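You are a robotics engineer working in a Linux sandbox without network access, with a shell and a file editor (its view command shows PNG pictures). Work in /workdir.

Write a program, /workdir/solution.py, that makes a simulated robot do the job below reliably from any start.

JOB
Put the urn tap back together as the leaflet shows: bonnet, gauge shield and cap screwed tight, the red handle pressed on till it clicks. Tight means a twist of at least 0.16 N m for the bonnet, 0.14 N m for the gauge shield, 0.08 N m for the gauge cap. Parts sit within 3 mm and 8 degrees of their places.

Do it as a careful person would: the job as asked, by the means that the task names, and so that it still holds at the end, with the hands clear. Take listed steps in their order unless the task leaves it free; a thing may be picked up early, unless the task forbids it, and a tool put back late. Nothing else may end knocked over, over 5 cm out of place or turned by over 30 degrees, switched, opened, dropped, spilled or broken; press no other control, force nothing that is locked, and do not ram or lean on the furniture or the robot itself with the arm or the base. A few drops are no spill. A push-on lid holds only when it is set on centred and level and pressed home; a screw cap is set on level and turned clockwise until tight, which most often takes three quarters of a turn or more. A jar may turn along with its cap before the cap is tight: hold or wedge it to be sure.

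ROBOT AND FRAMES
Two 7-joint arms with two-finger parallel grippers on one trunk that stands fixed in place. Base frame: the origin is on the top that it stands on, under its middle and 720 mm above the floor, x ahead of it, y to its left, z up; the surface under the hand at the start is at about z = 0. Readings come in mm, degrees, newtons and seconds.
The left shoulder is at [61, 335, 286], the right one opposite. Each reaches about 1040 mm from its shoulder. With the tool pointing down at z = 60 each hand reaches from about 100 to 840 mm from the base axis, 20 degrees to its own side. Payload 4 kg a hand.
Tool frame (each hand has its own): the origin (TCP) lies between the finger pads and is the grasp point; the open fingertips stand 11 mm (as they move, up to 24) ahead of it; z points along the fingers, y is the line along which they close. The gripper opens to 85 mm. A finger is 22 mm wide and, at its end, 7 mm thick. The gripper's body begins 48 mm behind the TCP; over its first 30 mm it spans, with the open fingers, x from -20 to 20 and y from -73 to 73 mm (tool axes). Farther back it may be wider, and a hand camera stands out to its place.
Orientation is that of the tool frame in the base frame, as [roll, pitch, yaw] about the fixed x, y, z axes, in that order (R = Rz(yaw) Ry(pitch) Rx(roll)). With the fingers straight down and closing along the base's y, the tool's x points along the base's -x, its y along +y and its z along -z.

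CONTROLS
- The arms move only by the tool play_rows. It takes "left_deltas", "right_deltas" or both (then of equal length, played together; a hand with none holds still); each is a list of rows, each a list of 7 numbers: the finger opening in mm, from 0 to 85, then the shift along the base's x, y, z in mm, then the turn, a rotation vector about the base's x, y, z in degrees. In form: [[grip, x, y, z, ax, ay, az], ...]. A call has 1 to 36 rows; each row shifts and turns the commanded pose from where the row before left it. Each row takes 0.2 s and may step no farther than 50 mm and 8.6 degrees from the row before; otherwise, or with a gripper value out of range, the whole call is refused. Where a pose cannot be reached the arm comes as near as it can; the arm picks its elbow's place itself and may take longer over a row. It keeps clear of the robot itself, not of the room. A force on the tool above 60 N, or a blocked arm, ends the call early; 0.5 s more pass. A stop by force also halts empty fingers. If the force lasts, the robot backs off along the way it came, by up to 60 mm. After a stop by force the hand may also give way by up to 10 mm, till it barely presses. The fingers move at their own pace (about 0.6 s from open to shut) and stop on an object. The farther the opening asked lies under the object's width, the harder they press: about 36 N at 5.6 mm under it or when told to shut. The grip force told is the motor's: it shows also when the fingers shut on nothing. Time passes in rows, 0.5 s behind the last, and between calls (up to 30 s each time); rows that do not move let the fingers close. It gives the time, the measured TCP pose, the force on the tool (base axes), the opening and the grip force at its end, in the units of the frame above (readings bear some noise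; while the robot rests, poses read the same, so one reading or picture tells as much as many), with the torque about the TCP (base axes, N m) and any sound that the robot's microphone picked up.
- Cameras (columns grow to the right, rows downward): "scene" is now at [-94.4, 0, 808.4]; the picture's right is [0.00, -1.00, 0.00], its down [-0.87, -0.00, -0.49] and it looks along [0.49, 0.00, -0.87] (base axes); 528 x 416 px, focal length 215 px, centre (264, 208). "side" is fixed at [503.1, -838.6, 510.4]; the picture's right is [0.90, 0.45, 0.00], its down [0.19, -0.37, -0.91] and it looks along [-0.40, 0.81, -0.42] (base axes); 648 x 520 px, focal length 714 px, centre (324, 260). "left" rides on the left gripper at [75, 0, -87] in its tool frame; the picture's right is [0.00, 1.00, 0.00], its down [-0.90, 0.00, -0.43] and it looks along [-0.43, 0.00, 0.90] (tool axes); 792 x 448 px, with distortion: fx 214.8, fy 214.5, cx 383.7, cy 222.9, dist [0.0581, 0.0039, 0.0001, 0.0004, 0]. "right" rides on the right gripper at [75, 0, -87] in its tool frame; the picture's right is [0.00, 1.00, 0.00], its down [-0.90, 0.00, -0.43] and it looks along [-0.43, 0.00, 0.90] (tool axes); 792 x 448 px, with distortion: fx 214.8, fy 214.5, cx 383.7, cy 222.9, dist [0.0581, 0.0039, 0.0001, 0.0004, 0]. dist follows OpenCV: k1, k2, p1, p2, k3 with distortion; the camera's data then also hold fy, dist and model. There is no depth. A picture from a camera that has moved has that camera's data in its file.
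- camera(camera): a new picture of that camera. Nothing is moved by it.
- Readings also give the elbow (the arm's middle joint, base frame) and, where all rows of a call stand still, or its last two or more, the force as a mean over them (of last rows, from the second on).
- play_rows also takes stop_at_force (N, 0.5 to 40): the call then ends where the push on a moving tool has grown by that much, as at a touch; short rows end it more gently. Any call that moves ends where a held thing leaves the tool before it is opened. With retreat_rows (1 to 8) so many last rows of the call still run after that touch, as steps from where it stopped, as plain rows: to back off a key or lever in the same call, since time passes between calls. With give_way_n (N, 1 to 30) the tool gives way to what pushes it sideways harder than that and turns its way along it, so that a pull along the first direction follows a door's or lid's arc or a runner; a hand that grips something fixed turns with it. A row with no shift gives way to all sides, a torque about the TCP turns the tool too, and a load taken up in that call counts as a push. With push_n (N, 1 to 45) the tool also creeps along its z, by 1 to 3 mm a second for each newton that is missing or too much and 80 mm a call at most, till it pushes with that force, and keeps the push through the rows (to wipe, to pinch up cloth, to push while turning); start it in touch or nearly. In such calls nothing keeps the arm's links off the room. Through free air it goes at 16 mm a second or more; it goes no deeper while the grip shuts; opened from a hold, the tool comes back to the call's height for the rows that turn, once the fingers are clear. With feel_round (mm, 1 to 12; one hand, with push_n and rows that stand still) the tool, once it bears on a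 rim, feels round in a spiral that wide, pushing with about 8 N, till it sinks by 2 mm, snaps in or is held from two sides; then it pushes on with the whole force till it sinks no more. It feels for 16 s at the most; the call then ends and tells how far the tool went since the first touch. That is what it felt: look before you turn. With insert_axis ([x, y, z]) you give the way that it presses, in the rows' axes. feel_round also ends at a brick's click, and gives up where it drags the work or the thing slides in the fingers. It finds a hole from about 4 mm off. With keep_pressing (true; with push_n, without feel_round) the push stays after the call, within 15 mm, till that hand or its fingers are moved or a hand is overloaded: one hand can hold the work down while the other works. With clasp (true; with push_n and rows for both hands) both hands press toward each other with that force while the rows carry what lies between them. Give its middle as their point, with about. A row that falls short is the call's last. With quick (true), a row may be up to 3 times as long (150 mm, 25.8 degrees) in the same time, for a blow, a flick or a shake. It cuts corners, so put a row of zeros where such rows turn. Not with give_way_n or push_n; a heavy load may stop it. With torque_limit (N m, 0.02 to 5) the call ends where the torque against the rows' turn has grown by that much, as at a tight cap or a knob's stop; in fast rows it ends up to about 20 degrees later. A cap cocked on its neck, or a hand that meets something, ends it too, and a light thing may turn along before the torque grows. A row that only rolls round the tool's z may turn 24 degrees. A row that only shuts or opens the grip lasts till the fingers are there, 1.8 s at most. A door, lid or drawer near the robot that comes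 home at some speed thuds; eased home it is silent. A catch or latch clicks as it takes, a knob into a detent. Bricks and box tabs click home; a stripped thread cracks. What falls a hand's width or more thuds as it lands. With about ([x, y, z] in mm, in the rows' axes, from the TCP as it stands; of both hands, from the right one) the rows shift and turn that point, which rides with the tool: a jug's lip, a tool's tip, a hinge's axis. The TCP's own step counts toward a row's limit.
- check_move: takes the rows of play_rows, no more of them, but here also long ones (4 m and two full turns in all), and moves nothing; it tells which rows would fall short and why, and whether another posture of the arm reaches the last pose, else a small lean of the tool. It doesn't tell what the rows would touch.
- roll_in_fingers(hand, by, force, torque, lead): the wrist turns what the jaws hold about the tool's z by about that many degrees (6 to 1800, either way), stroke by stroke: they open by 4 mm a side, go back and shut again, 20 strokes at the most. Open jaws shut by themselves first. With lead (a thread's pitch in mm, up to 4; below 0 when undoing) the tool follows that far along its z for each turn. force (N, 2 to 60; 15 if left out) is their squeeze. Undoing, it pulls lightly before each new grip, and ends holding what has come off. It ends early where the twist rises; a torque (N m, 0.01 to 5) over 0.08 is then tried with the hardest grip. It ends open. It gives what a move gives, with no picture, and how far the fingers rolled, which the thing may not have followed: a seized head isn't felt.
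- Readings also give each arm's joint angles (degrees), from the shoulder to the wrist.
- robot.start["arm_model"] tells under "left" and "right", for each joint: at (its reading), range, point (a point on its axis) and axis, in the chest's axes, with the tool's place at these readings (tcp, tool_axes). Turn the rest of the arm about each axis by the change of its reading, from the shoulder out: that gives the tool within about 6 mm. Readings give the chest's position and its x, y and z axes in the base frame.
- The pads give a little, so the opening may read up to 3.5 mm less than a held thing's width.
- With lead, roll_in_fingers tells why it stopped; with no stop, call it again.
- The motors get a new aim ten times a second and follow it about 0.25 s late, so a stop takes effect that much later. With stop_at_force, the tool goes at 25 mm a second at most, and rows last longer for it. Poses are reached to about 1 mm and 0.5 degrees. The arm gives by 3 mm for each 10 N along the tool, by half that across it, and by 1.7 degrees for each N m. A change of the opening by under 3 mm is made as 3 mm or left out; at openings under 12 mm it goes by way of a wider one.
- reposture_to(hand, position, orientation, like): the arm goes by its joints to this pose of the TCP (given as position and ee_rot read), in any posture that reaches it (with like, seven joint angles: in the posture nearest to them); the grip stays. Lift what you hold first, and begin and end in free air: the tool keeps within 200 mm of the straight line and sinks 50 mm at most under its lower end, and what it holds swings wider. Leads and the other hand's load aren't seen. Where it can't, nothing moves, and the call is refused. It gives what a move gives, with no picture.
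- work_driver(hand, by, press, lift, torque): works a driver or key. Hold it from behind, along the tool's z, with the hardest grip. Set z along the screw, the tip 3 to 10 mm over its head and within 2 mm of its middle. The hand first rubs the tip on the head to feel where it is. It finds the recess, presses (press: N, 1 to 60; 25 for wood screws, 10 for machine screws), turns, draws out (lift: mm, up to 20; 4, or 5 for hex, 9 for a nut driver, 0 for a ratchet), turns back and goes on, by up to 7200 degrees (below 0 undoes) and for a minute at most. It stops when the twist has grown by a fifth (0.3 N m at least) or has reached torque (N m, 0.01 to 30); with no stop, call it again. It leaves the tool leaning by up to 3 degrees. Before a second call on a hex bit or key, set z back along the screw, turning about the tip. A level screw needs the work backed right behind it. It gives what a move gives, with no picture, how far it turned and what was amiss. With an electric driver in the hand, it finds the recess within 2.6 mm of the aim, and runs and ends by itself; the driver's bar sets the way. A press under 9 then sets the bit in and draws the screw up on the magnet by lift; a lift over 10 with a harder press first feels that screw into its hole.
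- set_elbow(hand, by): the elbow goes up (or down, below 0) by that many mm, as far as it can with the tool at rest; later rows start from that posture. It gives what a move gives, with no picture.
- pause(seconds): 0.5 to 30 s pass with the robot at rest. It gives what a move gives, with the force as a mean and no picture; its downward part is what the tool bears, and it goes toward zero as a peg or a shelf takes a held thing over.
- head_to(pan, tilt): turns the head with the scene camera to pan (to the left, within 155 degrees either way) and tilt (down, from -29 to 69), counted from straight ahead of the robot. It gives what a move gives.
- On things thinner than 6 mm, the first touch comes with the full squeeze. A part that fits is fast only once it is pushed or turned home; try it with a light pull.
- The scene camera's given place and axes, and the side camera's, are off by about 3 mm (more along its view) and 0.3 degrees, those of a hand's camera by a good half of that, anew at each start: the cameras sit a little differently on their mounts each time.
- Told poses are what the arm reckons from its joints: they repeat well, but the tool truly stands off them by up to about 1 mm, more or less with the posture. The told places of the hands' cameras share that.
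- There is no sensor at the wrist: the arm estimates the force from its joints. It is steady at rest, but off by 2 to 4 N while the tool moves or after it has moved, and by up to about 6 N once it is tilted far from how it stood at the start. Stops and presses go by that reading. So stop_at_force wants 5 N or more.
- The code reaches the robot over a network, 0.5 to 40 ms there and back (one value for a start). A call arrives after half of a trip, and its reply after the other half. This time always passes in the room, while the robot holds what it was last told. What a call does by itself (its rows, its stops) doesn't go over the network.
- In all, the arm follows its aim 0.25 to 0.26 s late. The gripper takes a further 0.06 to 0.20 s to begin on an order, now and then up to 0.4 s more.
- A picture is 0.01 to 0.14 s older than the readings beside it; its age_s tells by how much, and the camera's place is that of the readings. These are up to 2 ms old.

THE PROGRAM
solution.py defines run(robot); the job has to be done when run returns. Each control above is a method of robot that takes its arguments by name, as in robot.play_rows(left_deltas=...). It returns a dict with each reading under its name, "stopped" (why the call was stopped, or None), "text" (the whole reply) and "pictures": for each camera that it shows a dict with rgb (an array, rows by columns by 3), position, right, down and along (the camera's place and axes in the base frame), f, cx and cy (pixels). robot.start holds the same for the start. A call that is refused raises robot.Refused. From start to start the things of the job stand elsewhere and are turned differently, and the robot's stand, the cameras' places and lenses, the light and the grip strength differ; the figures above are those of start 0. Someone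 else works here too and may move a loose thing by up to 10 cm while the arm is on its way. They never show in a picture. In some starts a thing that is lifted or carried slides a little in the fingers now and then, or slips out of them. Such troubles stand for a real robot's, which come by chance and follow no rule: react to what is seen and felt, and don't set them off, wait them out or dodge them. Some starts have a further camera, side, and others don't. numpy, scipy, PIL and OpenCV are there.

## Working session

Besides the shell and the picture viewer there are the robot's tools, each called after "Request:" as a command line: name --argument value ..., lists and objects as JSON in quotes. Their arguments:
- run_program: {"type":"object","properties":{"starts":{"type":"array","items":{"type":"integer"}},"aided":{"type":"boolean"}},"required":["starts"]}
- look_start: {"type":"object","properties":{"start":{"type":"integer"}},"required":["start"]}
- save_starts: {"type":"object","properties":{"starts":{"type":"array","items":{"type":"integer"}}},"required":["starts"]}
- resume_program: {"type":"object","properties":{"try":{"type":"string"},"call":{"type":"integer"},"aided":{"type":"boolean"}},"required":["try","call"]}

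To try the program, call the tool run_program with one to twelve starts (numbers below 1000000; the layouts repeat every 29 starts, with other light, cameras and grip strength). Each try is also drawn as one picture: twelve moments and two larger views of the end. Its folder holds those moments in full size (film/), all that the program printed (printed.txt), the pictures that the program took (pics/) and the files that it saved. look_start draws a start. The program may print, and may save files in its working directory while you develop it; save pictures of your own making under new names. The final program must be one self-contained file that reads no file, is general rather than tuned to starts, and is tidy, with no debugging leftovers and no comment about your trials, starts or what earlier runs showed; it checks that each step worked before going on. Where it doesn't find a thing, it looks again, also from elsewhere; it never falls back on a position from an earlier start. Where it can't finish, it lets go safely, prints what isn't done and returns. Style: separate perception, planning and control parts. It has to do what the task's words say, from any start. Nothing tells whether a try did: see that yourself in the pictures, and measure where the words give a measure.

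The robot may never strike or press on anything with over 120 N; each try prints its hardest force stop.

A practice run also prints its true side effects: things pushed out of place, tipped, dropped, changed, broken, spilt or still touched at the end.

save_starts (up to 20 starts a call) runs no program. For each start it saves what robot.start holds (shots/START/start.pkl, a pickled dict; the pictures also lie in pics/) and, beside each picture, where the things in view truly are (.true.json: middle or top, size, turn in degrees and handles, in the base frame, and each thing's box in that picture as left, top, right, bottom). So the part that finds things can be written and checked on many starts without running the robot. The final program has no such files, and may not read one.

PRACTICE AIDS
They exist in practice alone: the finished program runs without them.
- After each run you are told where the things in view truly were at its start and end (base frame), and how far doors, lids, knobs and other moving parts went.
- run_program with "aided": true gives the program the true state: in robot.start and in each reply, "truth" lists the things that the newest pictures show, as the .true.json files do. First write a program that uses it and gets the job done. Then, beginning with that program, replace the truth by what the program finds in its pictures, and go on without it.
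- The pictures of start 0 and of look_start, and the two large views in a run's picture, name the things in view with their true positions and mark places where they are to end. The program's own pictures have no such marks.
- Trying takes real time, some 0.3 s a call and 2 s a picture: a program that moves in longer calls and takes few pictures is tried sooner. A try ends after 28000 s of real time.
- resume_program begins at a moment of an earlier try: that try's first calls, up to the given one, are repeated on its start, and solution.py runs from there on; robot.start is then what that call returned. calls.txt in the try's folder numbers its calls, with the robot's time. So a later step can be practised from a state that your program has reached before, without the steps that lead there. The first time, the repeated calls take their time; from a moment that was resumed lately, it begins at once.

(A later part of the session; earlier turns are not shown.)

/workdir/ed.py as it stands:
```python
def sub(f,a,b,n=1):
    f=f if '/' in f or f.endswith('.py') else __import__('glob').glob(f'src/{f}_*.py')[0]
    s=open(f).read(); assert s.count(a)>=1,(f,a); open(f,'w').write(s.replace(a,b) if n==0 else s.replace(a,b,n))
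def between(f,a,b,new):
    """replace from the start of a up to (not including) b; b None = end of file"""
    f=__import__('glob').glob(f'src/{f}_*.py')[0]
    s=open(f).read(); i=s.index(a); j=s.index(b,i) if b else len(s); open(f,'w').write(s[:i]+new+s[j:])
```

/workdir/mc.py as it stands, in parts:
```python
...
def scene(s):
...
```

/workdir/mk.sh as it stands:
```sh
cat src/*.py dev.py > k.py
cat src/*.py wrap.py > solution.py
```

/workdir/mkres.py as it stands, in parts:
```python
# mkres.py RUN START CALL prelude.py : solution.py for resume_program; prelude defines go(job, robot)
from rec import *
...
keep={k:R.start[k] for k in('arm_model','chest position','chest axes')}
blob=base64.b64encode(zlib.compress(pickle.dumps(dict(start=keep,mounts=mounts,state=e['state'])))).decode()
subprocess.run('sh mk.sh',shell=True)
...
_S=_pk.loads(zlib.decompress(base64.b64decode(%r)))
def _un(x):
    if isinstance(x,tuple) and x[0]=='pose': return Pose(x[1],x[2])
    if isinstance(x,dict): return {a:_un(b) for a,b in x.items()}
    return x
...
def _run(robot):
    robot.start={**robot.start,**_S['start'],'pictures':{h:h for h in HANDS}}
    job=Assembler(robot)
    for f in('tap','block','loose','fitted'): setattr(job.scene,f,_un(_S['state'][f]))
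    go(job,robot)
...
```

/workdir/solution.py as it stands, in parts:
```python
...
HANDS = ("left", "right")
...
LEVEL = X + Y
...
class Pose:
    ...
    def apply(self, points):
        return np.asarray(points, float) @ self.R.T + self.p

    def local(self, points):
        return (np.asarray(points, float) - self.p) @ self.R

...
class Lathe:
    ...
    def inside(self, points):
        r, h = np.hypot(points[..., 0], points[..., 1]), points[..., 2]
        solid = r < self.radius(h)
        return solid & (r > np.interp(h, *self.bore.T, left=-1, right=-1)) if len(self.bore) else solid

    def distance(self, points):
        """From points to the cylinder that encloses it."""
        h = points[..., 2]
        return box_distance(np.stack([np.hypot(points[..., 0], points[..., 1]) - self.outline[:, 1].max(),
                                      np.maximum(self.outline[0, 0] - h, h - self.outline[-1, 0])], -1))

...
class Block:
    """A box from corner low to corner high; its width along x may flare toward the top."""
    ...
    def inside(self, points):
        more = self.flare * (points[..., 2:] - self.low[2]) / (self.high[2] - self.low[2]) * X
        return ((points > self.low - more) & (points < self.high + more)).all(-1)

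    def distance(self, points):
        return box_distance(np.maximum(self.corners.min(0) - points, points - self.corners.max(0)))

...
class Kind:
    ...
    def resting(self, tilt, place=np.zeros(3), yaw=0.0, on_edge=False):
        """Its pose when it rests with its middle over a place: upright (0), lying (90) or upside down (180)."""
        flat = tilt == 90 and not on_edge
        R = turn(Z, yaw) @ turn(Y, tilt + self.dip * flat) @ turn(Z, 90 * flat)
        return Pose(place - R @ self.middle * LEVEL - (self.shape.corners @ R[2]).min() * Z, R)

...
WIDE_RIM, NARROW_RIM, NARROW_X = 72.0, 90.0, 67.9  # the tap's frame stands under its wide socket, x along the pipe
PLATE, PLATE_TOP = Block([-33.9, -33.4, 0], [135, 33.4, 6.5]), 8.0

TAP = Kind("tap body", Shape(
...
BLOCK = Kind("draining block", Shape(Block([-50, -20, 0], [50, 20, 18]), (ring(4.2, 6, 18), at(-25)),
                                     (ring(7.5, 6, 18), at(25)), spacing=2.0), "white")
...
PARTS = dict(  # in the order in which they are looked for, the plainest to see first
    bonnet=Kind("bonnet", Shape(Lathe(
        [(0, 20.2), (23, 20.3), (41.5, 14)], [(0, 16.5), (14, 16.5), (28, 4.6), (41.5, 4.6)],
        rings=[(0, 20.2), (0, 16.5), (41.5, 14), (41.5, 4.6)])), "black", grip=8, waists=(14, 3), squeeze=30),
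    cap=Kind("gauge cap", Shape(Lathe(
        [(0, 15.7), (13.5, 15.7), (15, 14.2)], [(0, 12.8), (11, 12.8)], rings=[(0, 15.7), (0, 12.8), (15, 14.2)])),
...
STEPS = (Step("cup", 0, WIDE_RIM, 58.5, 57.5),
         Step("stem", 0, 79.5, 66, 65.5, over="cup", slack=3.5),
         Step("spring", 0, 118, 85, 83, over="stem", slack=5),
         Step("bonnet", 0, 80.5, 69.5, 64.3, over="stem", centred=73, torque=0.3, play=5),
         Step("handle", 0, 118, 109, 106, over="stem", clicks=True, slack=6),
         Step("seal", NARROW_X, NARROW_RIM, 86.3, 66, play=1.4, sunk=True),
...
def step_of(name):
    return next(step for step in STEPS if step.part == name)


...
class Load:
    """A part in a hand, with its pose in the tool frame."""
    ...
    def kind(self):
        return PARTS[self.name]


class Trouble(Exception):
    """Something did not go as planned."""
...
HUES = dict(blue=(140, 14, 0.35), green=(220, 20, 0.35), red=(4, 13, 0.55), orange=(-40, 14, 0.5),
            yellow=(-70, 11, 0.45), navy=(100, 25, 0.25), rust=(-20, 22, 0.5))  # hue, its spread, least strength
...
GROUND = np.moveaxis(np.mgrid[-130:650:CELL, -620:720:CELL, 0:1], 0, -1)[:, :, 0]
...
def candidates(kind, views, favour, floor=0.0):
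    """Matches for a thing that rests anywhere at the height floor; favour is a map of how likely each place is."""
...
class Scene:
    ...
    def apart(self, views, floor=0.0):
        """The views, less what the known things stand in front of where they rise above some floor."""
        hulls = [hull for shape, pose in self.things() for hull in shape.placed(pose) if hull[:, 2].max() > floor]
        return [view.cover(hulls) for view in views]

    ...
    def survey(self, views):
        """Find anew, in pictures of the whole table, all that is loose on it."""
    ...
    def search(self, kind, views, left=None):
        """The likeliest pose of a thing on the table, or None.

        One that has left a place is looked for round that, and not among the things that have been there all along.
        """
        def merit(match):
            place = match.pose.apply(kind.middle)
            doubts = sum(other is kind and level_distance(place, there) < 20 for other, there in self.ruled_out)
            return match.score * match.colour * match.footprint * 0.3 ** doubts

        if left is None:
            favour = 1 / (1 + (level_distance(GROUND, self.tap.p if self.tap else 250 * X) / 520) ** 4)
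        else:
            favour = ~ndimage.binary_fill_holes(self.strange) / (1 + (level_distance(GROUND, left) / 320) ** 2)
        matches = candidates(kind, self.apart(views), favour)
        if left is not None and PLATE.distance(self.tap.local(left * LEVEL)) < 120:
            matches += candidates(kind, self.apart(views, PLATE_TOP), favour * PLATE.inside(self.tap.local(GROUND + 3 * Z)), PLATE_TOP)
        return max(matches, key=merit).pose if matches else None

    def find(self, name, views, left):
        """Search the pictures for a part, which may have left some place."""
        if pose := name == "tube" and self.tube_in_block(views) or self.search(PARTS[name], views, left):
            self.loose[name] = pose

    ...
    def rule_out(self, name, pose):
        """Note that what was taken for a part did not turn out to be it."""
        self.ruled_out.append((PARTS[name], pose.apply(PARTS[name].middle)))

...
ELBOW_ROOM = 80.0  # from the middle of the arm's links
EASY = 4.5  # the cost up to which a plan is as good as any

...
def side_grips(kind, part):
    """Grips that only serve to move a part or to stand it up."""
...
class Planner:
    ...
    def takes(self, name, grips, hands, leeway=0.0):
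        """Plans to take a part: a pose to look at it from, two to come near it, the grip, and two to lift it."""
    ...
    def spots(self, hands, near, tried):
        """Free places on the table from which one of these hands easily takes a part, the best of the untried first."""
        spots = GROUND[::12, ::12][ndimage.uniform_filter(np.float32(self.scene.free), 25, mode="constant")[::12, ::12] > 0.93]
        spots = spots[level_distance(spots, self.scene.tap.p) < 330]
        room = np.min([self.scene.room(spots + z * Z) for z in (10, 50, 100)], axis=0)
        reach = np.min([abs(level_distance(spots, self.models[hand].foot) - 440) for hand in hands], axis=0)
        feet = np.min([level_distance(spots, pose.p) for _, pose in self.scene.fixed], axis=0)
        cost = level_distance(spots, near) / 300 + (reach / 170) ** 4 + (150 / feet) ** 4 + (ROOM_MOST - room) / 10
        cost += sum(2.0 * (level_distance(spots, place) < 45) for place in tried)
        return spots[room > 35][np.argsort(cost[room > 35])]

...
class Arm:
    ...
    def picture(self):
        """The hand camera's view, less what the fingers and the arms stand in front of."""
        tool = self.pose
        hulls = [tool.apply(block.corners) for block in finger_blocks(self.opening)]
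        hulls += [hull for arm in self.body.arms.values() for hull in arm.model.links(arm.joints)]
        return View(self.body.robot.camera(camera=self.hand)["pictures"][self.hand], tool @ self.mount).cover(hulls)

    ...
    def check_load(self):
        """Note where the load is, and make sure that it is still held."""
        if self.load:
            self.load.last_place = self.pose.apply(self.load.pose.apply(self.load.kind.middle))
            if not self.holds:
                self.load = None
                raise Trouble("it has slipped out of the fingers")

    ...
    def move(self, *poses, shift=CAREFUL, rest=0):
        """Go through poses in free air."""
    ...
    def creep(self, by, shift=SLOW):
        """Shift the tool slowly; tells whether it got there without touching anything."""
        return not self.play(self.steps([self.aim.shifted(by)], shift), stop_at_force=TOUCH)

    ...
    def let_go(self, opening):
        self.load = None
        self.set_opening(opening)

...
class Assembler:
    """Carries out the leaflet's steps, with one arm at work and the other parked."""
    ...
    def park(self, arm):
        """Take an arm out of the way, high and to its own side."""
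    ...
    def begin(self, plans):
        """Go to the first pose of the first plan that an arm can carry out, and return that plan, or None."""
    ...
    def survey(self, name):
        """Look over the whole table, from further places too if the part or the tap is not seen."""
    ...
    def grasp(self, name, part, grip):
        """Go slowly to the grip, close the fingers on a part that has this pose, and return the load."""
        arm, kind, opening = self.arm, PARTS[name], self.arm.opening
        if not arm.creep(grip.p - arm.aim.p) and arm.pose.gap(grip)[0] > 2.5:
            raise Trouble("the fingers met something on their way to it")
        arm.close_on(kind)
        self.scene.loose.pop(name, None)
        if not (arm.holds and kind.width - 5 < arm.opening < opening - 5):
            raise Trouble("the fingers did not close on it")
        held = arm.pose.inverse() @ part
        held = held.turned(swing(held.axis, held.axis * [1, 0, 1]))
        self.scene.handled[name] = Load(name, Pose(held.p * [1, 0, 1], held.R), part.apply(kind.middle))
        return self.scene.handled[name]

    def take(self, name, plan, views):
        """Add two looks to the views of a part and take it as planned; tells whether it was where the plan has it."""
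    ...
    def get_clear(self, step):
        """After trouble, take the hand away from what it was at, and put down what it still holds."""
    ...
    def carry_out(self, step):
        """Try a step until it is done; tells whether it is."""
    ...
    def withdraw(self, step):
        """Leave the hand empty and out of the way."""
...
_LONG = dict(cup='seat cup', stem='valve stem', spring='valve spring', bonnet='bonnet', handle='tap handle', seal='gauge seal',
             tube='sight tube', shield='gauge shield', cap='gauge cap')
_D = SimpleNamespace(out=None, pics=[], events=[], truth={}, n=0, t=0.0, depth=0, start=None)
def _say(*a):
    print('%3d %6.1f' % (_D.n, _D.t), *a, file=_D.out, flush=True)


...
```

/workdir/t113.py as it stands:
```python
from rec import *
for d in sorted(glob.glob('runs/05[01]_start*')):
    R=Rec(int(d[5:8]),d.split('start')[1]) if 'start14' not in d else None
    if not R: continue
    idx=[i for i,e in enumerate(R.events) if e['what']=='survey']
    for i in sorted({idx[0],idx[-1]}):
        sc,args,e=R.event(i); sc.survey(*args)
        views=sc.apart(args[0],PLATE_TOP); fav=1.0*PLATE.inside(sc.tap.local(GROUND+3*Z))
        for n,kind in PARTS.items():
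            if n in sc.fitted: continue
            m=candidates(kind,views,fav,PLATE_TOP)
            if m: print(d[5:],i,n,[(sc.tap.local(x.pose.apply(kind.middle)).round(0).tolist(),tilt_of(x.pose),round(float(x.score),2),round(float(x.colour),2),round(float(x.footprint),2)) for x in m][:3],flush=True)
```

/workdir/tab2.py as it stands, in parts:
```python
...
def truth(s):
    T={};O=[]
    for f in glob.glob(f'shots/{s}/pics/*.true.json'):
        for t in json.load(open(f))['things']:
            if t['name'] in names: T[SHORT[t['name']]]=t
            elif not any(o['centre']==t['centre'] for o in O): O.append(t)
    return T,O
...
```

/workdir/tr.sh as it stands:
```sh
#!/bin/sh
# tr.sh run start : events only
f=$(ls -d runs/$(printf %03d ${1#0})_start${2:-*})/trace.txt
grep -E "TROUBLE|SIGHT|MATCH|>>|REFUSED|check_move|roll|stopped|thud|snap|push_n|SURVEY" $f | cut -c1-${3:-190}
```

View /workdir/v/plate.png

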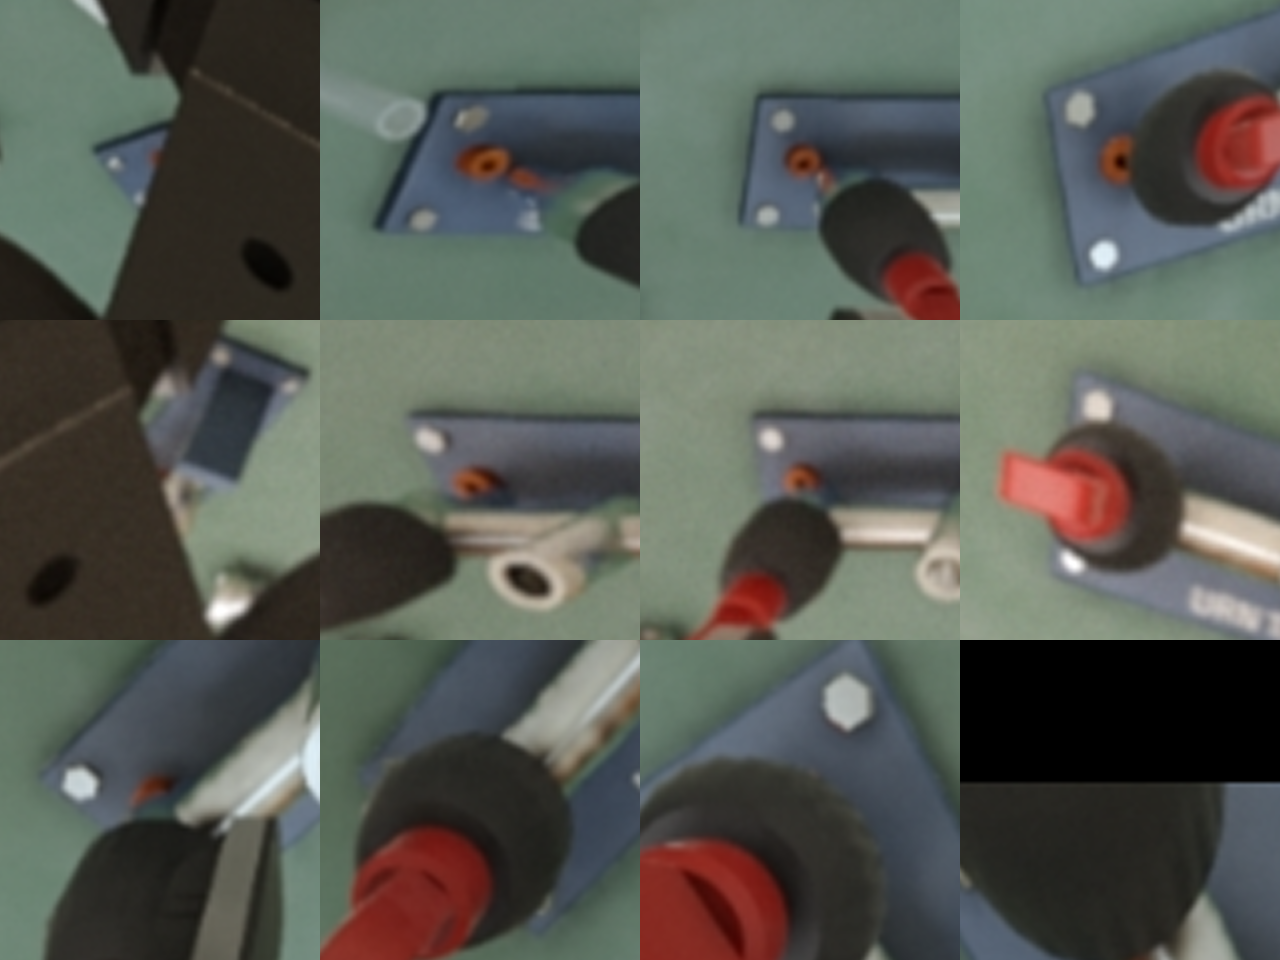

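```bash
cd /workdir && sleep 120; grep -v -E " (shield|spring|tube) " o1.txt | cut -c1-200; pkill -f t113.py; python3 - <<'EOF'
from ed import *
sub('c','PLATE, PLATE_TOP = Block([-33.9, -33.4, 0], [135, 33.4, 6.5]), 8.0','PLATE, PLATE_TOP = Block([-33.9, -33.4, 0], [135, 33.4, 6.5]), 8.0\nLETTERING = Block([14, -34, 0], [86, -14, PLATE_TOP])')
between('g','        if left is not None and PLATE.distance','        return max(matches, key=merit)','''        if left is not None and kind.height < 60 and PLATE.distance(self.tap.local(left * LEVEL)) < 120:
            matches += candidates(kind, self.apart(views, PLATE_TOP), favour * self.plate_map(kind), PLATE_TOP)
''')
sub('g','''    def find(self, name, views, left):''','''    def plate_map(self, kind):
        """Where on the tap's base plate a thing can be made out: a pale one not on the white lettering."""
        places = self.tap.local(GROUND + 3 * Z)
        return PLATE.inside(places) & ~(LETTERING.inside(places) & (kind.colour not in HUES)) & (kind is not BLOCK)

    def find(self, name, views, left):''')
sub('p','''            raise Trouble("the fingers did not close on it")''','''            self.scene.rule_out(name, part)
            raise Trouble("the fingers did not close on it")''')
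sub('mkres.py',"state=e['state'])","state=e['state'],maps=[o['maps'] for o in R.events if 'maps' in o and o['n']<=call][-1])")
sub('mkres.py',"    if isinstance(x,dict)","    if isinstance(x,tuple) and x[0]=='load': return Load(x[1],_un(x[2]),x[3])\n    if isinstance(x,dict)")
sub('mkres.py',"for f in('tap','block','loose','fitted'): setattr(job.scene,f,_un(_S['state'][f]))","for f in('tap','block','loose','fitted','handled','wall'): setattr(job.scene,f,_un(_S['state'][f]))\n    job.scene.free,job.scene.clutter,job.scene.strange=_S['maps'][0],_S['maps'][1].astype(float),_S['maps'][2]")
EOF
cat > pre7.py <<'EOF'
def go(job, robot):
    job.arm = job.arms['left']
    print(job.carry_out(step_of('seal')))
    job.withdraw(step_of('seal'))
EOF
python3 mkres.py 51 14 482 pre7.py; ls -la solution.py
```

```text
-rw-r--r-- 1 agent agent 323927 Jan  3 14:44 solution.py
```

Request:
resume_program --try "051_start14" --call 482 --aided true

```text
start 14: the program ran to its end; ended at 878 s after 81 calls; force stops 0; side effects: none; picture: runs/054_start14/film.png
truly, at the start (base frame, mm): seat cup middle [181.0, -235.0, 11.0], turned 41.0 degrees; valve stem middle [437.0, 236.0, 26.0], turned 137.0 degrees; valve spring middle [213.0, -293.0, 8.0], turned 91.0 degrees; gauge seal middle [288.0, -327.0, 4.0], turned 72.0 degrees; sight tube middle [290.0, 125.0, 54.0], turned -79.0 degrees; bonnet middle [246.0, 276.0, 21.0], turned -94.0 degrees; tap handle middle [111.0, -56.0, 9.0], turned 151.0 degrees; gauge shield middle [97.0, 89.0, 14.0], turned -171.0 degrees; gauge cap middle [144.0, -289.0, 8.0], turned -53.0 degrees; leaflet middle [445.0, -82.0, 133.0], turned -97.0 degrees; thrust washer middle [335.0, -468.0, 3.0], turned -91.0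 degrees; spacer bush middle [335.0, -403.0, 8.0], turned -91.0 degrees; wash jet middle [267.0, -454.0, 17.0], turned -91.0 degrees; leaflet middle [505.0, -710.0, 133.0], turned -91.0 degrees; wash jet middle [267.0, -410.0, 17.0], turned -91.0 degrees; wash jet middle [222.0, -453.0, 17.0], turned -91.0 degrees
truly, at the end (base frame, mm): gauge seal middle [229.0, -80.0, 70.0], turned 162.0 degrees; sight tube middle [290.0, 125.0, 54.0], turned -79.0 degrees; bonnet middle [230.0, -12.0, 85.0], turned -108.0 degrees; tap handle middle [230.0, -11.0, 132.0], turned 89.0 degrees; gauge shield middle [97.0, 89.0, 14.0], turned -171.0 degrees; gauge cap middle [144.0, -289.0, 8.0], turned -53.0 degrees; leaflet middle [505.0, -710.0, 133.0], turned -91.0 degrees; wash arm middle [280.0, -707.0, 13.0], turned -91.0 degrees; rinse arm middle [352.0, -708.0, 10.0], turned -91.0 degrees; folded blue t-shirt middle [160.0, 542.0, 31.0], turned -89.0 degrees; folded blue t-shirt middle [161.0, 534.0, 10.0], turned -92.0 degrees; wash jet middle [267.0, -454.0, 17.0], turned -91.0 degrees; thrust washer middle [335.0, -468.0, 3.0], turned -91.0 degrees; wash jet middle [222.0, -453.0, 17.0], turned -91.0 degrees; wash jet middle [177.0, -453.0, 17.0], turned -91.0 degrees; wash jet middle [267.0, -410.0, 17.0], turned -91.0 degrees
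True
calls 81 t 877.6 cpu 12
```

```bash
cd /workdir && sh tr.sh 054 14 170 | grep -v check_move; cat x1.py x2.py; sh tr.sh 051 53 150 | grep -v check_move | sed -n '/=== handle/,$p' | head -30
```

```text
  0    0.0 >> assemble =================== seal
  0    0.0 >> survey 
 37  810.3 E0 SURVEY 7.1s wall 702.5 tap (array([229.6, -11.5,   0.3]), np.float64(-90.6)) block [285.1 149.3   0.1]
 42  831.1 >> take left cost 1.1 lean 0
 43  831.1 E1 SIGHT 0.1s seal [163.4 -48.    4.1] tilt 0 yaw -0
 45  833.9 E2 SIGHT 0.4s seal [163.5 -47.8   4.5] tilt 0 yaw -0
 55  847.5 >> lower 
 56  847.5 E3 SIGHT_LOAD 0.1s seal slid False 0.56 0.45 held [ 0.2  0.  28.5] ax [ -0.1   0.  -57.3] | [176.5 -25.5 152.1] tilt 0 yaw -30 TRUE [177.0, -26.0, 152.0] tilt 
 58  849.8 E4 SIGHT_LOAD 0.1s seal slid False 0.54 0.45 held [ 0.2  0.  28.5] ax [ -0.1   0.  -57.3] | [229.1 -79.8 122.4] tilt 0 yaw -30 TRUE [229.0, -80.0, 122.0] tilt 
 58  849.8 E5 SIGHT_TARGET 0.3s meets [228.9 -79.2  90.3] rests [228.9 -79.2  86.6] tap [229.6 -11.3   0.3]
 68  858.2 E6 SIGHT_LOAD 0.1s seal slid False 0.55 0.56 held [ 0.2  0.  28.5] ax [ -0.1   0.  -57.3] | [228.8 -78.9  90.7] tilt 0 yaw -30 TRUE [229.0, -79.0, 90.0] tilt 1
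 70  860.2 >> inspect 
 76  865.5 E7 SIGHT_FITTED 0.0s seal True | [228.8 -79.2  70.3] tilt 0 yaw -91 TRUE [229.0, -80.0, 70.0] tilt 180 (n76)

def _true(name, tilt=None):
    t=_D.truth[_LONG[name]]; k=PARTS[name]
    return k.resting(90*round(t['tilt']/90), np.array(t['centre'],float), t['yaw']-90)
def _drop(job, name, lean, height, k=0):
    arm=job.arm; load=arm.load
    plans=list(islice(job.planner.set_downs(arm.hand, arm.aim, load, arm.opening, list(HANDS)),4*k,4*k+8))
    plan=job.begin(plans)
    p=plan.poses[1].shifted(height*Z)
    arm.move(p.turned(turn(p.R[:,1],lean)),rest=1)
    arm.let_go(50); arm.move(arm.aim.shifted(80*Z),rest=8)
def _surv(job,name):
    try: job.survey('bonnet')
    except Trouble: pass
    print(name,_desc(name,job.scene.loose.get(name)))
def _run(robot):
    job=Assembler(robot)
    for arm in job.arms.values(): job.park(arm)
    job.survey('tube')
    def attempt(f,*a):
        try: f(*a); return True
        except Trouble as e:
            print('trouble',e)
            with suppress(Trouble): job.get_clear(step_of('tube'))
    def get(n):
        if n not in job.scene.loose or level_distance(job.scene.loose[n].apply(PARTS[n].middle),_true(n).apply(PARTS[n].middle))>15:
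            print('inject',n); job.scene.loose[n]=_true(n)
        return attempt(job.fetch,step_of(n),list(HANDS))
    for n in ('tube','shield','stem','handle'):
        if attempt(job.fetch,step_of(n),list(HANDS)): attempt(job.set_down,list(HANDS))
    _surv(job,'tube')
    for n in ('shield','stem','handle'): print(n,_desc(n,job.scene.loose.get(n)))
    for k in (0,2):
        if get('tube'): attempt(_drop,job,'tube',15,12,k)
        _surv(job,'tube')
    for n in ('cup','spring','seal','cap','stem'):
        if get(n): attempt(_drop,job,n,50,45,0)
    _surv(job,'tube')
    for n in ('cup','spring','seal','cap','stem'): print(n,_desc(n,job.scene.loose.get(n)))

def _true(name):
    t=_D.truth[_LONG[name]]; k=PARTS[name]
    return k.resting(90*round(t['tilt']/90), np.array(t['centre'],float), t['yaw']-90)
def _drop(job, name, rng, height, leans):
    arm=job.arm; load=arm.load; P=job.planner; pts=hand_points(50,load); plans=[]
    for spot in P.spots(HANDS, arm.aim.p, [])[:12]:
        for lean in leans:
            for yaw in rng.permutation(np.arange(0,360,30)):
                R=tool_down(yaw)@turn(Y,lean); p=Pose(spot+height*Z-R@load.pose.apply(load.kind.middle),R)
                if P.strain(arm.hand,[p,p.backed(50)])<3 and P.clearances([p,p.backed(50)],pts).min()>15 and p.apply(pts)[:,2].min()>10:
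                    plans.append(Plan(arm.hand,[p,p.backed(50)],0))
        if len(plans)>5: break
    plan=job.begin(plans)
    if not plan: raise Trouble('no drop')
    arm.let_go(55); arm.move(plan.poses[1],rest=8); arm.picture()
def _run(robot):
    job=Assembler(robot); rng=np.random.default_rng(int(abs(robot.start['left_position'][0])*10))
    for arm in job.arms.values(): job.park(arm)
    job.survey('tube')
    for n in ('cup','spring','seal','cap','bonnet','stem','tube'):
        if n in('stem','tube','spring','seal') and rng.random()<0.4: continue
        try:
            job.fetch(step_of(n),list(HANDS)); _drop(job,n,rng,rng.uniform(70,130),(int(rng.uniform(55,85)),50,35))
        except Trouble as e:
            print('setup',n,e)
            with suppress(Trouble): job.get_clear(step_of(n))
        job.scene.loose[n]=_true(n)
    job.survey('shield'); _say('SETUP DONE')
    print('setup done',_D.n,' '.join('%s %d'%(n,_D.truth[_LONG[n]]['tilt']) for n in PARTS))
    job.run()
334  593.5 >> assemble =================== handle
343  618.6 >> take left cost 8.8 lean 0
344  618.6 E40 SIGHT 0.3s handle [306.7 488.9   8.5] tilt 99 yaw -76 TRUE [306.0, 489.0, 9.0] tilt 99 (n344)
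346  620.7 E41 SIGHT 0.8s handle [306.6 489.    9. ] tilt 99 yaw -75 TRUE [306.0, 489.0, 9.0] tilt 99 (n346)
352  630.4 >> set_down 
353  630.4 E42 SIGHT_LOAD 1.4s handle slid False 0.91 0.92 held [12.3 -0.  13.6] ax [-56.6   0.    8.7] | [307.3 489.3  58.3] tilt 99 yaw -75 TRUE [30
358  651.3 E43 SIGHT_LOAD 1.4s handle slid False 0.89 0.86 held [12.3 -0.  13.6] ax [-56.6   0.    8.7] | [ 200.7 -109.6   42.8] tilt 99 yaw 105 TRUE 
370  685.8 >> take right cost 4.7 lean 40
371  685.8 E44 SIGHT 0.3s handle [ 201.7 -111.4    8.6] tilt 99 yaw 104 TRUE [201.0, -110.0, 9.0] tilt 99 (n371)
373  687.9 E45 SIGHT 0.9s handle [ 201.3 -111.     9. ] tilt 99 yaw 104 TRUE [201.0, -110.0, 9.0] tilt 99 (n373)
379  697.7 >> set_down 
380  697.7 E46 SIGHT_LOAD 1.3s handle slid False 0.70 0.70 held [-10.9  -0.   28.5] ax [ 48.9   0.  -29.9] | [194.  -83.5  47.8] tilt 99 yaw 104 TRUE 
384  713.7 r play (25, array([   0. ,    0. , -357.4]))  -> [-82.2 155.1  73.5] F [-2.3  0.9  2.4] w 0.0 25.7 q [40, 74, -58, 109, -11, 19, 106] stopp
384  713.7 !! TROUBLE in set_down it has slipped out of the fingers
384  713.7 !! TROUBLE in assemble it has slipped out of the fingers
384  713.7 >> recover 
385  714.7 r play (1, array([0., 0., 0.]))  -> [-82.4 155.2  73.6] F [-1.5  1.8  2.4] w 22.1 0.2 q [40, 74, -58, 109, -11, 19, 106]  thud 
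386  715.8 >> assemble =================== handle
386  715.8 >> survey 
423  767.7 E47 SURVEY 9.9s wall 632.5 tap (array([159.5, 200. ,   0.1]), np.float64(-90.5)) block [184.3 370.   -0.1]
463  838.8 E48 SURVEY 13.3s wall 632.5 tap (array([159.5, 200. ,   0.1]), np.float64(-90.5)) block [184.7 371.    0.1]
463  838.8 !! TROUBLE in survey it is not to be seen
463  838.8 !! TROUBLE in assemble it is not to be seen
463  838.8 >> recover 
463  838.8 >> assemble =================== handle
463  838.8 >> survey 
496  888.4 E49 SURVEY 9.4s wall 632.5 tap (array([159.5, 200. ,   0.1]), np.float64(-90.5)) block [184.3 370.3  -0.2]
535  955.5 E50 SURVEY 13.1s wall 632.5 tap (array([159.5, 200. ,   0.1]), np.float64(-90.5)) block [184.9 371.    0.1]
535  955.5 !! TROUBLE in survey it is not to be seen
535  955.5 !! TROUBLE in assemble it is not to be seen
```

```bash
cd /workdir && python3 - <<'EOF'
from ed import *
sub('i','''        cost += sum(2.0 * (level''','''        cost += (np.maximum(EDGE_ROOM - (spots - GROUND[0, 0])[:, 0], 0) / 60) ** 2
        cost += sum(2.0 * (level''')
sub('i','''EASY = 4.5''','''EDGE_ROOM = 210.0  # parts are rather put down this far from the table's near edge
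EASY = 4.5''')
EOF
sh mk.sh; cat mc.py; cat > x3.py <<'EOF'

def _run(robot):
    job=Assembler(robot); rng=np.random.default_rng(int(abs(robot.start['left_position'][0])*10)); P=job.planner
    for arm in job.arms.values(): job.park(arm)
    job.survey('tube')
    places=rng.permutation([(-20,4),(30,21),(80,21),(45,-22)])
    for n,xy in zip(('cup','spring','seal'),places):
        kind=PARTS[n]
        if n=='spring' and xy[1]<-10: xy=places[3]
        try:
            views=[]
            for _ in range(4):
                plan=job.begin(P.takes(n,[g for g in side_grips(kind,job.scene.loose[n]) if g.lean==51],HANDS))
                if not plan: raise Trouble('no take')
                if job.take(n,plan,views): break
            arm=job.arm
            target=kind.resting(0,job.scene.tap.apply([*xy,8+rng.choice([0.5,6])]))
            plan=job.begin(P.takes(n,[g for g in side_grips(kind,target) if g.lean in (51,41,31)],[arm.hand],2))
            if not plan: raise Trouble('no put')
            arm.move(*plan.poses[1:3]); arm.creep(plan.poses[3].p-arm.aim.p); arm.check_load(); arm.let_go(plan.opening); arm.move(plan.poses[2],plan.poses[0]); arm.picture()
        except Trouble as e:
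            print('setup',n,e)
            with suppress(Trouble): job.get_clear(step_of(n))
    job.survey('shield'); _say('SETUP DONE')
    print('setup done',_D.n,[(n,job.scene.tap.local(_D.truth[_LONG[n]]['centre']).round().tolist(),_D.truth[_LONG[n]]['tilt']) for n in ('cup','spring','seal')])
    global STEPS
    for s in STEPS[:6]:
        if not job.carry_out(s): print('FAILED',s.part); break
EOF
cat x3.py >> solution.py; time python3 mc.py 24 8 10
```

```text
from k import *
from tab2 import truth
import t22
A=t22.A; taps=pickle.load(open('v/taps.pkl','rb')); base=t22.scene(7)
def scene(s):
    T,O=truth(s); sc=Scene([A[h].foot for h in HANDS])
    sc.tap=t22.scene(24).tap if s==24 else Pose(*taps[s])
    L=np.array(T['leaflet']['centre']); 
    if L[1]<-500: L=sc.tap.p+[223,-48,0]
    x,y=GROUND[::2,::2,0],GROUND[::2,::2,1]
    h=np.where((abs(x-L[0])<110)&(abs(y-L[1])<215),np.clip(1.8*(x-L[0]+104),45,270),0)
    off=sc.tap.p[:2]-[230,-11]
    h=np.maximum(h,45*((x-off[0]>190)&(x-off[0]<400)&(y-off[1]<-375))); h=np.maximum(h,45*((x<330)&(y-off[1]>430)&(x>30)&(s!=24)))
    sc.clutter=distance_grid(h); sc.wall=L[0]+250
    sc.free=(np.kron(h,np.ones((2,2)))==0)[:GROUND.shape[0],:GROUND.shape[1]]&(GROUND[...,0]>-40)&(GROUND[...,1]<400)
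    for n,k in PARTS.items():
        c=np.array(T[n]['centre'],float)
        if n=='tube':
            R=turn(Z,T[n]['yaw']); sc.block=Pose(c*LEVEL-R@[25,0,0],R); sc.loose[n]=sc.block@TUBE_IN_BLOCK
        else: sc.loose[n]=k.resting(90*(T[n]['tilt']>45),np.array(c)*LEVEL,T[n]['yaw']-90)
    return sc
def desc(p):
    g=p.poses[3] if len(p.poses)>3 else p.poses[1]; pol=A[p.hand].polar(g)
    return '%s c%.1f w%.0f d%.0f tw%.0f l%.0f r%.0f'%(p.hand[0],p.cost,pol[0],pol[1],pol[5],angle_between(g.axis,-Z),57*g.R[2,1])
def dry(sc,verbose=False,only=None):
    P=Planner(sc,A); outs=[]
    for step in STEPS:
        n=step.part; k=PARTS[n]; bad=False
        if not only or n in only:
          I={h:P.insertions(step,h) for h in HANDS}; ins=[h for h in HANDS if I[h]]
          out=n+' %s ins:'%sc.loose[n].apply(k.middle)[:2].round()+''.join(h[0] for h in ins); bad=not ins
          for it in range(4):
            D=list(islice(P.fetches(n,ins),1))
            if not D: out+=' | NONE'; bad=True; break
            p=D[0]; out+=(' | direct ' if p.direct else ' | take ')+desc(p); bad|=p.cost>(4.5 if p.direct else 12)
            if p.direct: break
            load=Load(n,p.poses[3].inverse()@p.part); del sc.loose[n]
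            q=next(P.set_downs(p.hand,p.poses[5],load,p.opening-14,ins),None)
            if not q: out+=' NO SETDOWN'; bad=True; break
            out+=' down %s t%d'%(q.part.p[:2].round(),tilt_of(q.part)); sc.loose[n]=q.part
          if bad or verbose: outs.append(out)
        sc.loose.pop(n,None); sc.fitted[n]=sc.tap@at(step.x,0,step.home)
    return outs
if __name__=='__main__':
    for s in map(int,sys.argv[1:]):
        t=time.time()
        for o in dry(scene(s)): print(s,o,flush=True)
24 shield [ -6. 434.] ins:lr | take r c14.6 w98 d733 tw79 l7 r7 down [ 90. 134.] t90 | take r c6.9 w109 d655 tw38 l40 r0 down [ 50. 160.] t0 | direct r c1.0 w91 d490 tw29 l0 r0
real	1m4.263s
user	1m3.750s
sys	0m0.141s
```

Request:
run_program --starts '[14,1,2,12]' --aided true

```text
start 14: the program ran to its end; ended at 768 s after 458 calls; force stops 0; side effects: none; picture: runs/055_start14/film.png
truly, at the start (base frame, mm): seat cup middle [181.0, -235.0, 11.0], turned 41.0 degrees; valve stem middle [437.0, 236.0, 26.0], turned 137.0 degrees; valve spring middle [213.0, -293.0, 8.0], turned 91.0 degrees; gauge seal middle [288.0, -327.0, 4.0], turned 72.0 degrees; sight tube middle [290.0, 125.0, 54.0], turned -79.0 degrees; bonnet middle [246.0, 276.0, 21.0], turned -94.0 degrees; tap handle middle [111.0, -56.0, 9.0], turned 151.0 degrees; gauge shield middle [97.0, 89.0, 14.0], turned -171.0 degrees; gauge cap middle [144.0, -289.0, 8.0], turned -53.0 degrees; leaflet middle [445.0, -82.0, 133.0], turned -97.0 degrees; thrust washer middle [335.0, -468.0, 3.0], turned -91.0 degrees; spacer bush middle [335.0, -403.0, 8.0], turned -91.0 degrees; wash jet middle [267.0, -454.0, 17.0], turned -91.0 degrees; leaflet middle [505.0, -710.0, 133.0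], turned -91.0 degrees; wash jet middle [267.0, -410.0, 17.0], turned -91.0 degrees; wash jet middle [222.0, -453.0, 17.0], turned -91.0 degrees
truly, at the end (base frame, mm): seat cup middle [230.0, -11.0, 69.0], turned 82.0 degrees; valve spring middle [230.0, -10.0, 92.0], turned 120.0 degrees; gauge seal middle [230.0, -79.0, 70.0], turned 100.0 degrees; sight tube middle [290.0, 125.0, 54.0], turned -79.0 degrees; bonnet middle [230.0, -12.0, 85.0], turned -109.0 degrees; tap handle middle [230.0, -11.0, 132.0], turned 89.0 degrees; gauge shield middle [97.0, 89.0, 14.0], turned -171.0 degrees; gauge cap middle [144.0, -289.0, 8.0], turned -53.0 degrees; draining block middle [285.0, 150.0, 9.0], turned -79.0 degrees; leaflet middle [445.0, -82.0, 133.0], turned -97.0 degrees; leaflet middle [505.0, -710.0, 133.0], turned -91.0 degrees; wash arm middle [280.0, -707.0, 13.0], turned -91.0 degrees; rinse arm middle [352.0, -708.0, 10.0], turned -91.0 degrees; thrust washer middle [335.0, -468.0, 3.0], turned -91.0 degrees; wash jet middle [222.0, -453.0, 17.0], turned -91.0 degrees; wash jet middle [177.0, -453.0, 17.0], turned -91.0 degrees
setup cup no put
setup spring no take
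setup seal no put
setup done 140 [('cup', [160.0, -87.0, 11.0], 0), ('spring', [282.0, -14.0, 8.0], 0), ('seal', [218.0, 33.0, 4.0], 0)]
bonnet: the fingers met something on their way to it
calls 458 t 768.0 cpu 78

start 1: the program ran to its end; ended at 780 s after 495 calls; force stops 0; side effects: none; picture: runs/055_start1/film.png
truly, at the start (base frame, mm): seat cup middle [139.0, -278.0, 11.0], turned 48.0 degrees; valve stem middle [287.0, 371.0, 26.0], turned -9.0 degrees; valve spring middle [188.0, -254.0, 8.0], turned -48.0 degrees; gauge seal middle [108.0, -183.0, 4.0], turned -5.0 degrees; sight tube middle [269.0, 217.0, 54.0], turned -83.0 degrees; bonnet middle [168.0, 145.0, 21.0], turned 90.0 degrees; tap handle middle [143.0, 291.0, 9.0], turned -16.0 degrees; gauge shield middle [66.0, 89.0, 14.0], turned 133.0 degrees; gauge cap middle [291.0, -220.0, 8.0], turned 3.0 degrees; spacer bush middle [336.0, -332.0, 8.0], turned -91.0 degrees; leaflet middle [452.0, 6.0, 133.0], turned -93.0 degrees; wash jet middle [267.0, -339.0, 17.0], turned -91.0 degrees; wash jet middle [267.0, -383.0, 17.0], turned -91.0 degrees; wash jet middle [222.0, -339.0, 17.0], turned -91.0 degrees; thrust washer middle [335.0, -397.0, 3.0], turned -91.0 degrees; wash jet middle [222.0, -383.0, 17.0], turned -91.0 degrees
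truly, at the end (base frame, mm): seat cup middle [230.0, 58.0, 69.0], turned -147.0 degrees; valve stem middle [230.0, 59.0, 92.0], turned -71.0 degrees; valve spring middle [231.0, 59.0, 92.0], turned 75.0 degrees; gauge seal middle [229.0, -9.0, 70.0], turned 55.0 degrees; sight tube middle [269.0, 217.0, 54.0], turned -83.0 degrees; bonnet middle [230.0, 59.0, 85.0], turned 120.0 degrees; tap handle middle [230.0, 59.0, 132.0], turned -91.0 degrees; gauge shield middle [66.0, 89.0, 14.0], turned 133.0 degrees; gauge cap middle [291.0, -220.0, 8.0], turned 3.0 degrees; draining block middle [266.0, 242.0, 9.0], turned -83.0 degrees; leaflet middle [452.0, 6.0, 133.0], turned -93.0 degrees; leaflet middle [506.0, -639.0, 133.0], turned -91.0 degrees; wash arm middle [280.0, -636.0, 13.0], turned -91.0 degrees; rinse arm middle [352.0, -637.0, 10.0], turned -91.0 degrees; clean-out stopper middle [260.0, -933.0, 17.0], turned -91.0 degrees; nozzle block middle [216.0, -911.0, 8.0], turned -91.0 degrees
setup cup no put
setup spring no put
setup seal no put
setup done 147 [('cup', [199.0, 2.0, 11.0], 0), ('spring', [170.0, -88.0, 8.0], 0), ('seal', [201.0, -148.0, 4.0], 0)]
calls 495 t 779.7 cpu 86

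start 2: the program ran to its end; ended at 993 s after 645 calls; force stops 0; side effects: none; picture: runs/055_start2/film.png
truly, at the start (base frame, mm): seat cup middle [215.0, -286.0, 11.0], turned -13.0 degrees; valve stem middle [50.0, 244.0, 26.0], turned 76.0 degrees; valve spring middle [46.0, -108.0, 8.0], turned 123.0 degrees; gauge seal middle [229.0, -237.0, 4.0], turned 96.0 degrees; sight tube middle [199.0, 159.0, 54.0], turned -61.0 degrees; bonnet middle [96.0, -35.0, 21.0], turned 92.0 degrees; tap handle middle [137.0, 74.0, 9.0], turned 117.0 degrees; gauge shield middle [263.0, 309.0, 14.0], turned -37.0 degrees; gauge cap middle [120.0, -195.0, 8.0], turned 96.0 degrees; leaflet middle [454.0, -76.0, 133.0], turned -92.0 degrees; thrust washer middle [335.0, -468.0, 3.0], turned -91.0 degrees; wash jet middle [267.0, -454.0, 17.0], turned -91.0 degrees; spacer bush middle [336.0, -403.0, 8.0], turned -91.0 degrees; wash jet middle [268.0, -410.0, 17.0], turned -91.0 degrees; leaflet middle [506.0, -710.0, 133.0], turned -91.0 degrees; wash jet middle [222.0, -453.0, 17.0], turned -91.0 degrees
truly, at the end (base frame, mm): seat cup middle [231.0, -11.0, 69.0], turned 30.0 degrees; valve stem middle [231.0, -11.0, 92.0], turned 90.0 degrees; valve spring middle [231.0, -11.0, 92.0], turned -23.0 degrees; gauge seal middle [229.0, -79.0, 70.0], turned 119.0 degrees; sight tube middle [199.0, 159.0, 54.0], turned -61.0 degrees; bonnet middle [230.0, -11.0, 85.0], turned 122.0 degrees; tap handle middle [231.0, -11.0, 132.0], turned 90.0 degrees; gauge shield middle [263.0, 309.0, 14.0], turned -37.0 degrees; gauge cap middle [120.0, -195.0, 8.0], turned 96.0 degrees; draining block middle [187.0, 181.0, 9.0], turned -61.0 degrees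; leaflet middle [454.0, -76.0, 133.0], turned -92.0 degrees; leaflet middle [506.0, -710.0, 133.0], turned -91.0 degrees; wash arm middle [280.0, -707.0, 13.0], turned -91.0 degrees; rinse arm middle [352.0, -708.0, 10.0], turned -91.0 degrees; wash jet middle [267.0, -454.0, 17.0], turned -91.0 degrees; thrust washer middle [335.0, -468.0, 3.0], turned -91.0 degrees
setup spring no put
setup seal no put
setup done 152 [('cup', [-52.0, 9.0, 10.0], 90), ('spring', [99.0, -87.0, 8.0], 0), ('seal', [187.0, -28.0, 4.0], 0)]
valve stem: it has slid in the fingers
calls 645 t 993.1 cpu 95

start 12: the program ran to its end; ended at 830 s after 502 calls; force stops 0; side effects: none; picture: runs/055_start12/film.png
truly, at the start (base frame, mm): seat cup middle [138.0, -130.0, 11.0], turned -77.0 degrees; valve stem middle [356.0, 450.0, 26.0], turned -38.0 degrees; valve spring middle [287.0, -160.0, 8.0], turned 149.0 degrees; gauge seal middle [218.0, 185.0, 4.0], turned -39.0 degrees; sight tube middle [250.0, 269.0, 54.0], turned -75.0 degrees; bonnet middle [109.0, 4.0, 21.0], turned -168.0 degrees; tap handle middle [160.0, 375.0, 9.0], turned 63.0 degrees; gauge shield middle [380.0, 340.0, 14.0], turned -60.0 degrees; gauge cap middle [315.0, -198.0, 8.0], turned 146.0 degrees; leaflet middle [477.0, 22.0, 133.0], turned -89.0 degrees; draining block middle [243.0, 293.0, 9.0], turned -75.0 degrees; spacer bush middle [371.0, -297.0, 8.0], turned -91.0 degrees; wash jet middle [303.0, -304.0, 17.0], turned -91.0 degrees; wash jet middle [258.0, -303.0, 17.0], turned -91.0 degrees; wash jet middle [302.0, -348.0, 17.0], turned -91.0 degrees; thrust washer middle [370.0, -362.0, 3.0], turned -91.0 degrees
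truly, at the end (base frame, mm): seat cup middle [265.0, 94.0, 69.0], turned -49.0 degrees; valve stem middle [265.0, 94.0, 92.0], turned -98.0 degrees; valve spring middle [266.0, 93.0, 92.0], turned -108.0 degrees; gauge seal middle [265.0, 27.0, 70.0], turned -122.0 degrees; sight tube middle [250.0, 269.0, 54.0], turned -75.0 degrees; bonnet middle [266.0, 95.0, 85.0], turned -138.0 degrees; tap handle middle [265.0, 94.0, 132.0], turned -91.0 degrees; gauge shield middle [380.0, 340.0, 14.0], turned -60.0 degrees; gauge cap middle [315.0, -198.0, 8.0], turned 146.0 degrees; leaflet middle [477.0, 22.0, 133.0], turned -89.0 degrees; wash jet middle [213.0, -303.0, 17.0], turned -91.0 degrees; wash jet middle [258.0, -303.0, 17.0], turned -91.0 degrees; wash jet middle [303.0, -304.0, 17.0], turned -91.0 degrees; folded blue t-shirt middle [195.0, 648.0, 31.0], turned -89.0 degrees; jet block middle [258.0, -325.0, 8.0], turned -91.0 degrees; spacer bush middle [371.0, -297.0, 8.0], turned -91.0 degrees
setup cup no put
setup spring no put
setup seal no put
setup done 156 [('cup', [236.0, -61.0, 11.0], 0), ('spring', [205.0, 53.0, 8.0], 0), ('seal', [-34.0, -96.0, 4.0], 0)]
calls 502 t 830.1 cpu 84
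```

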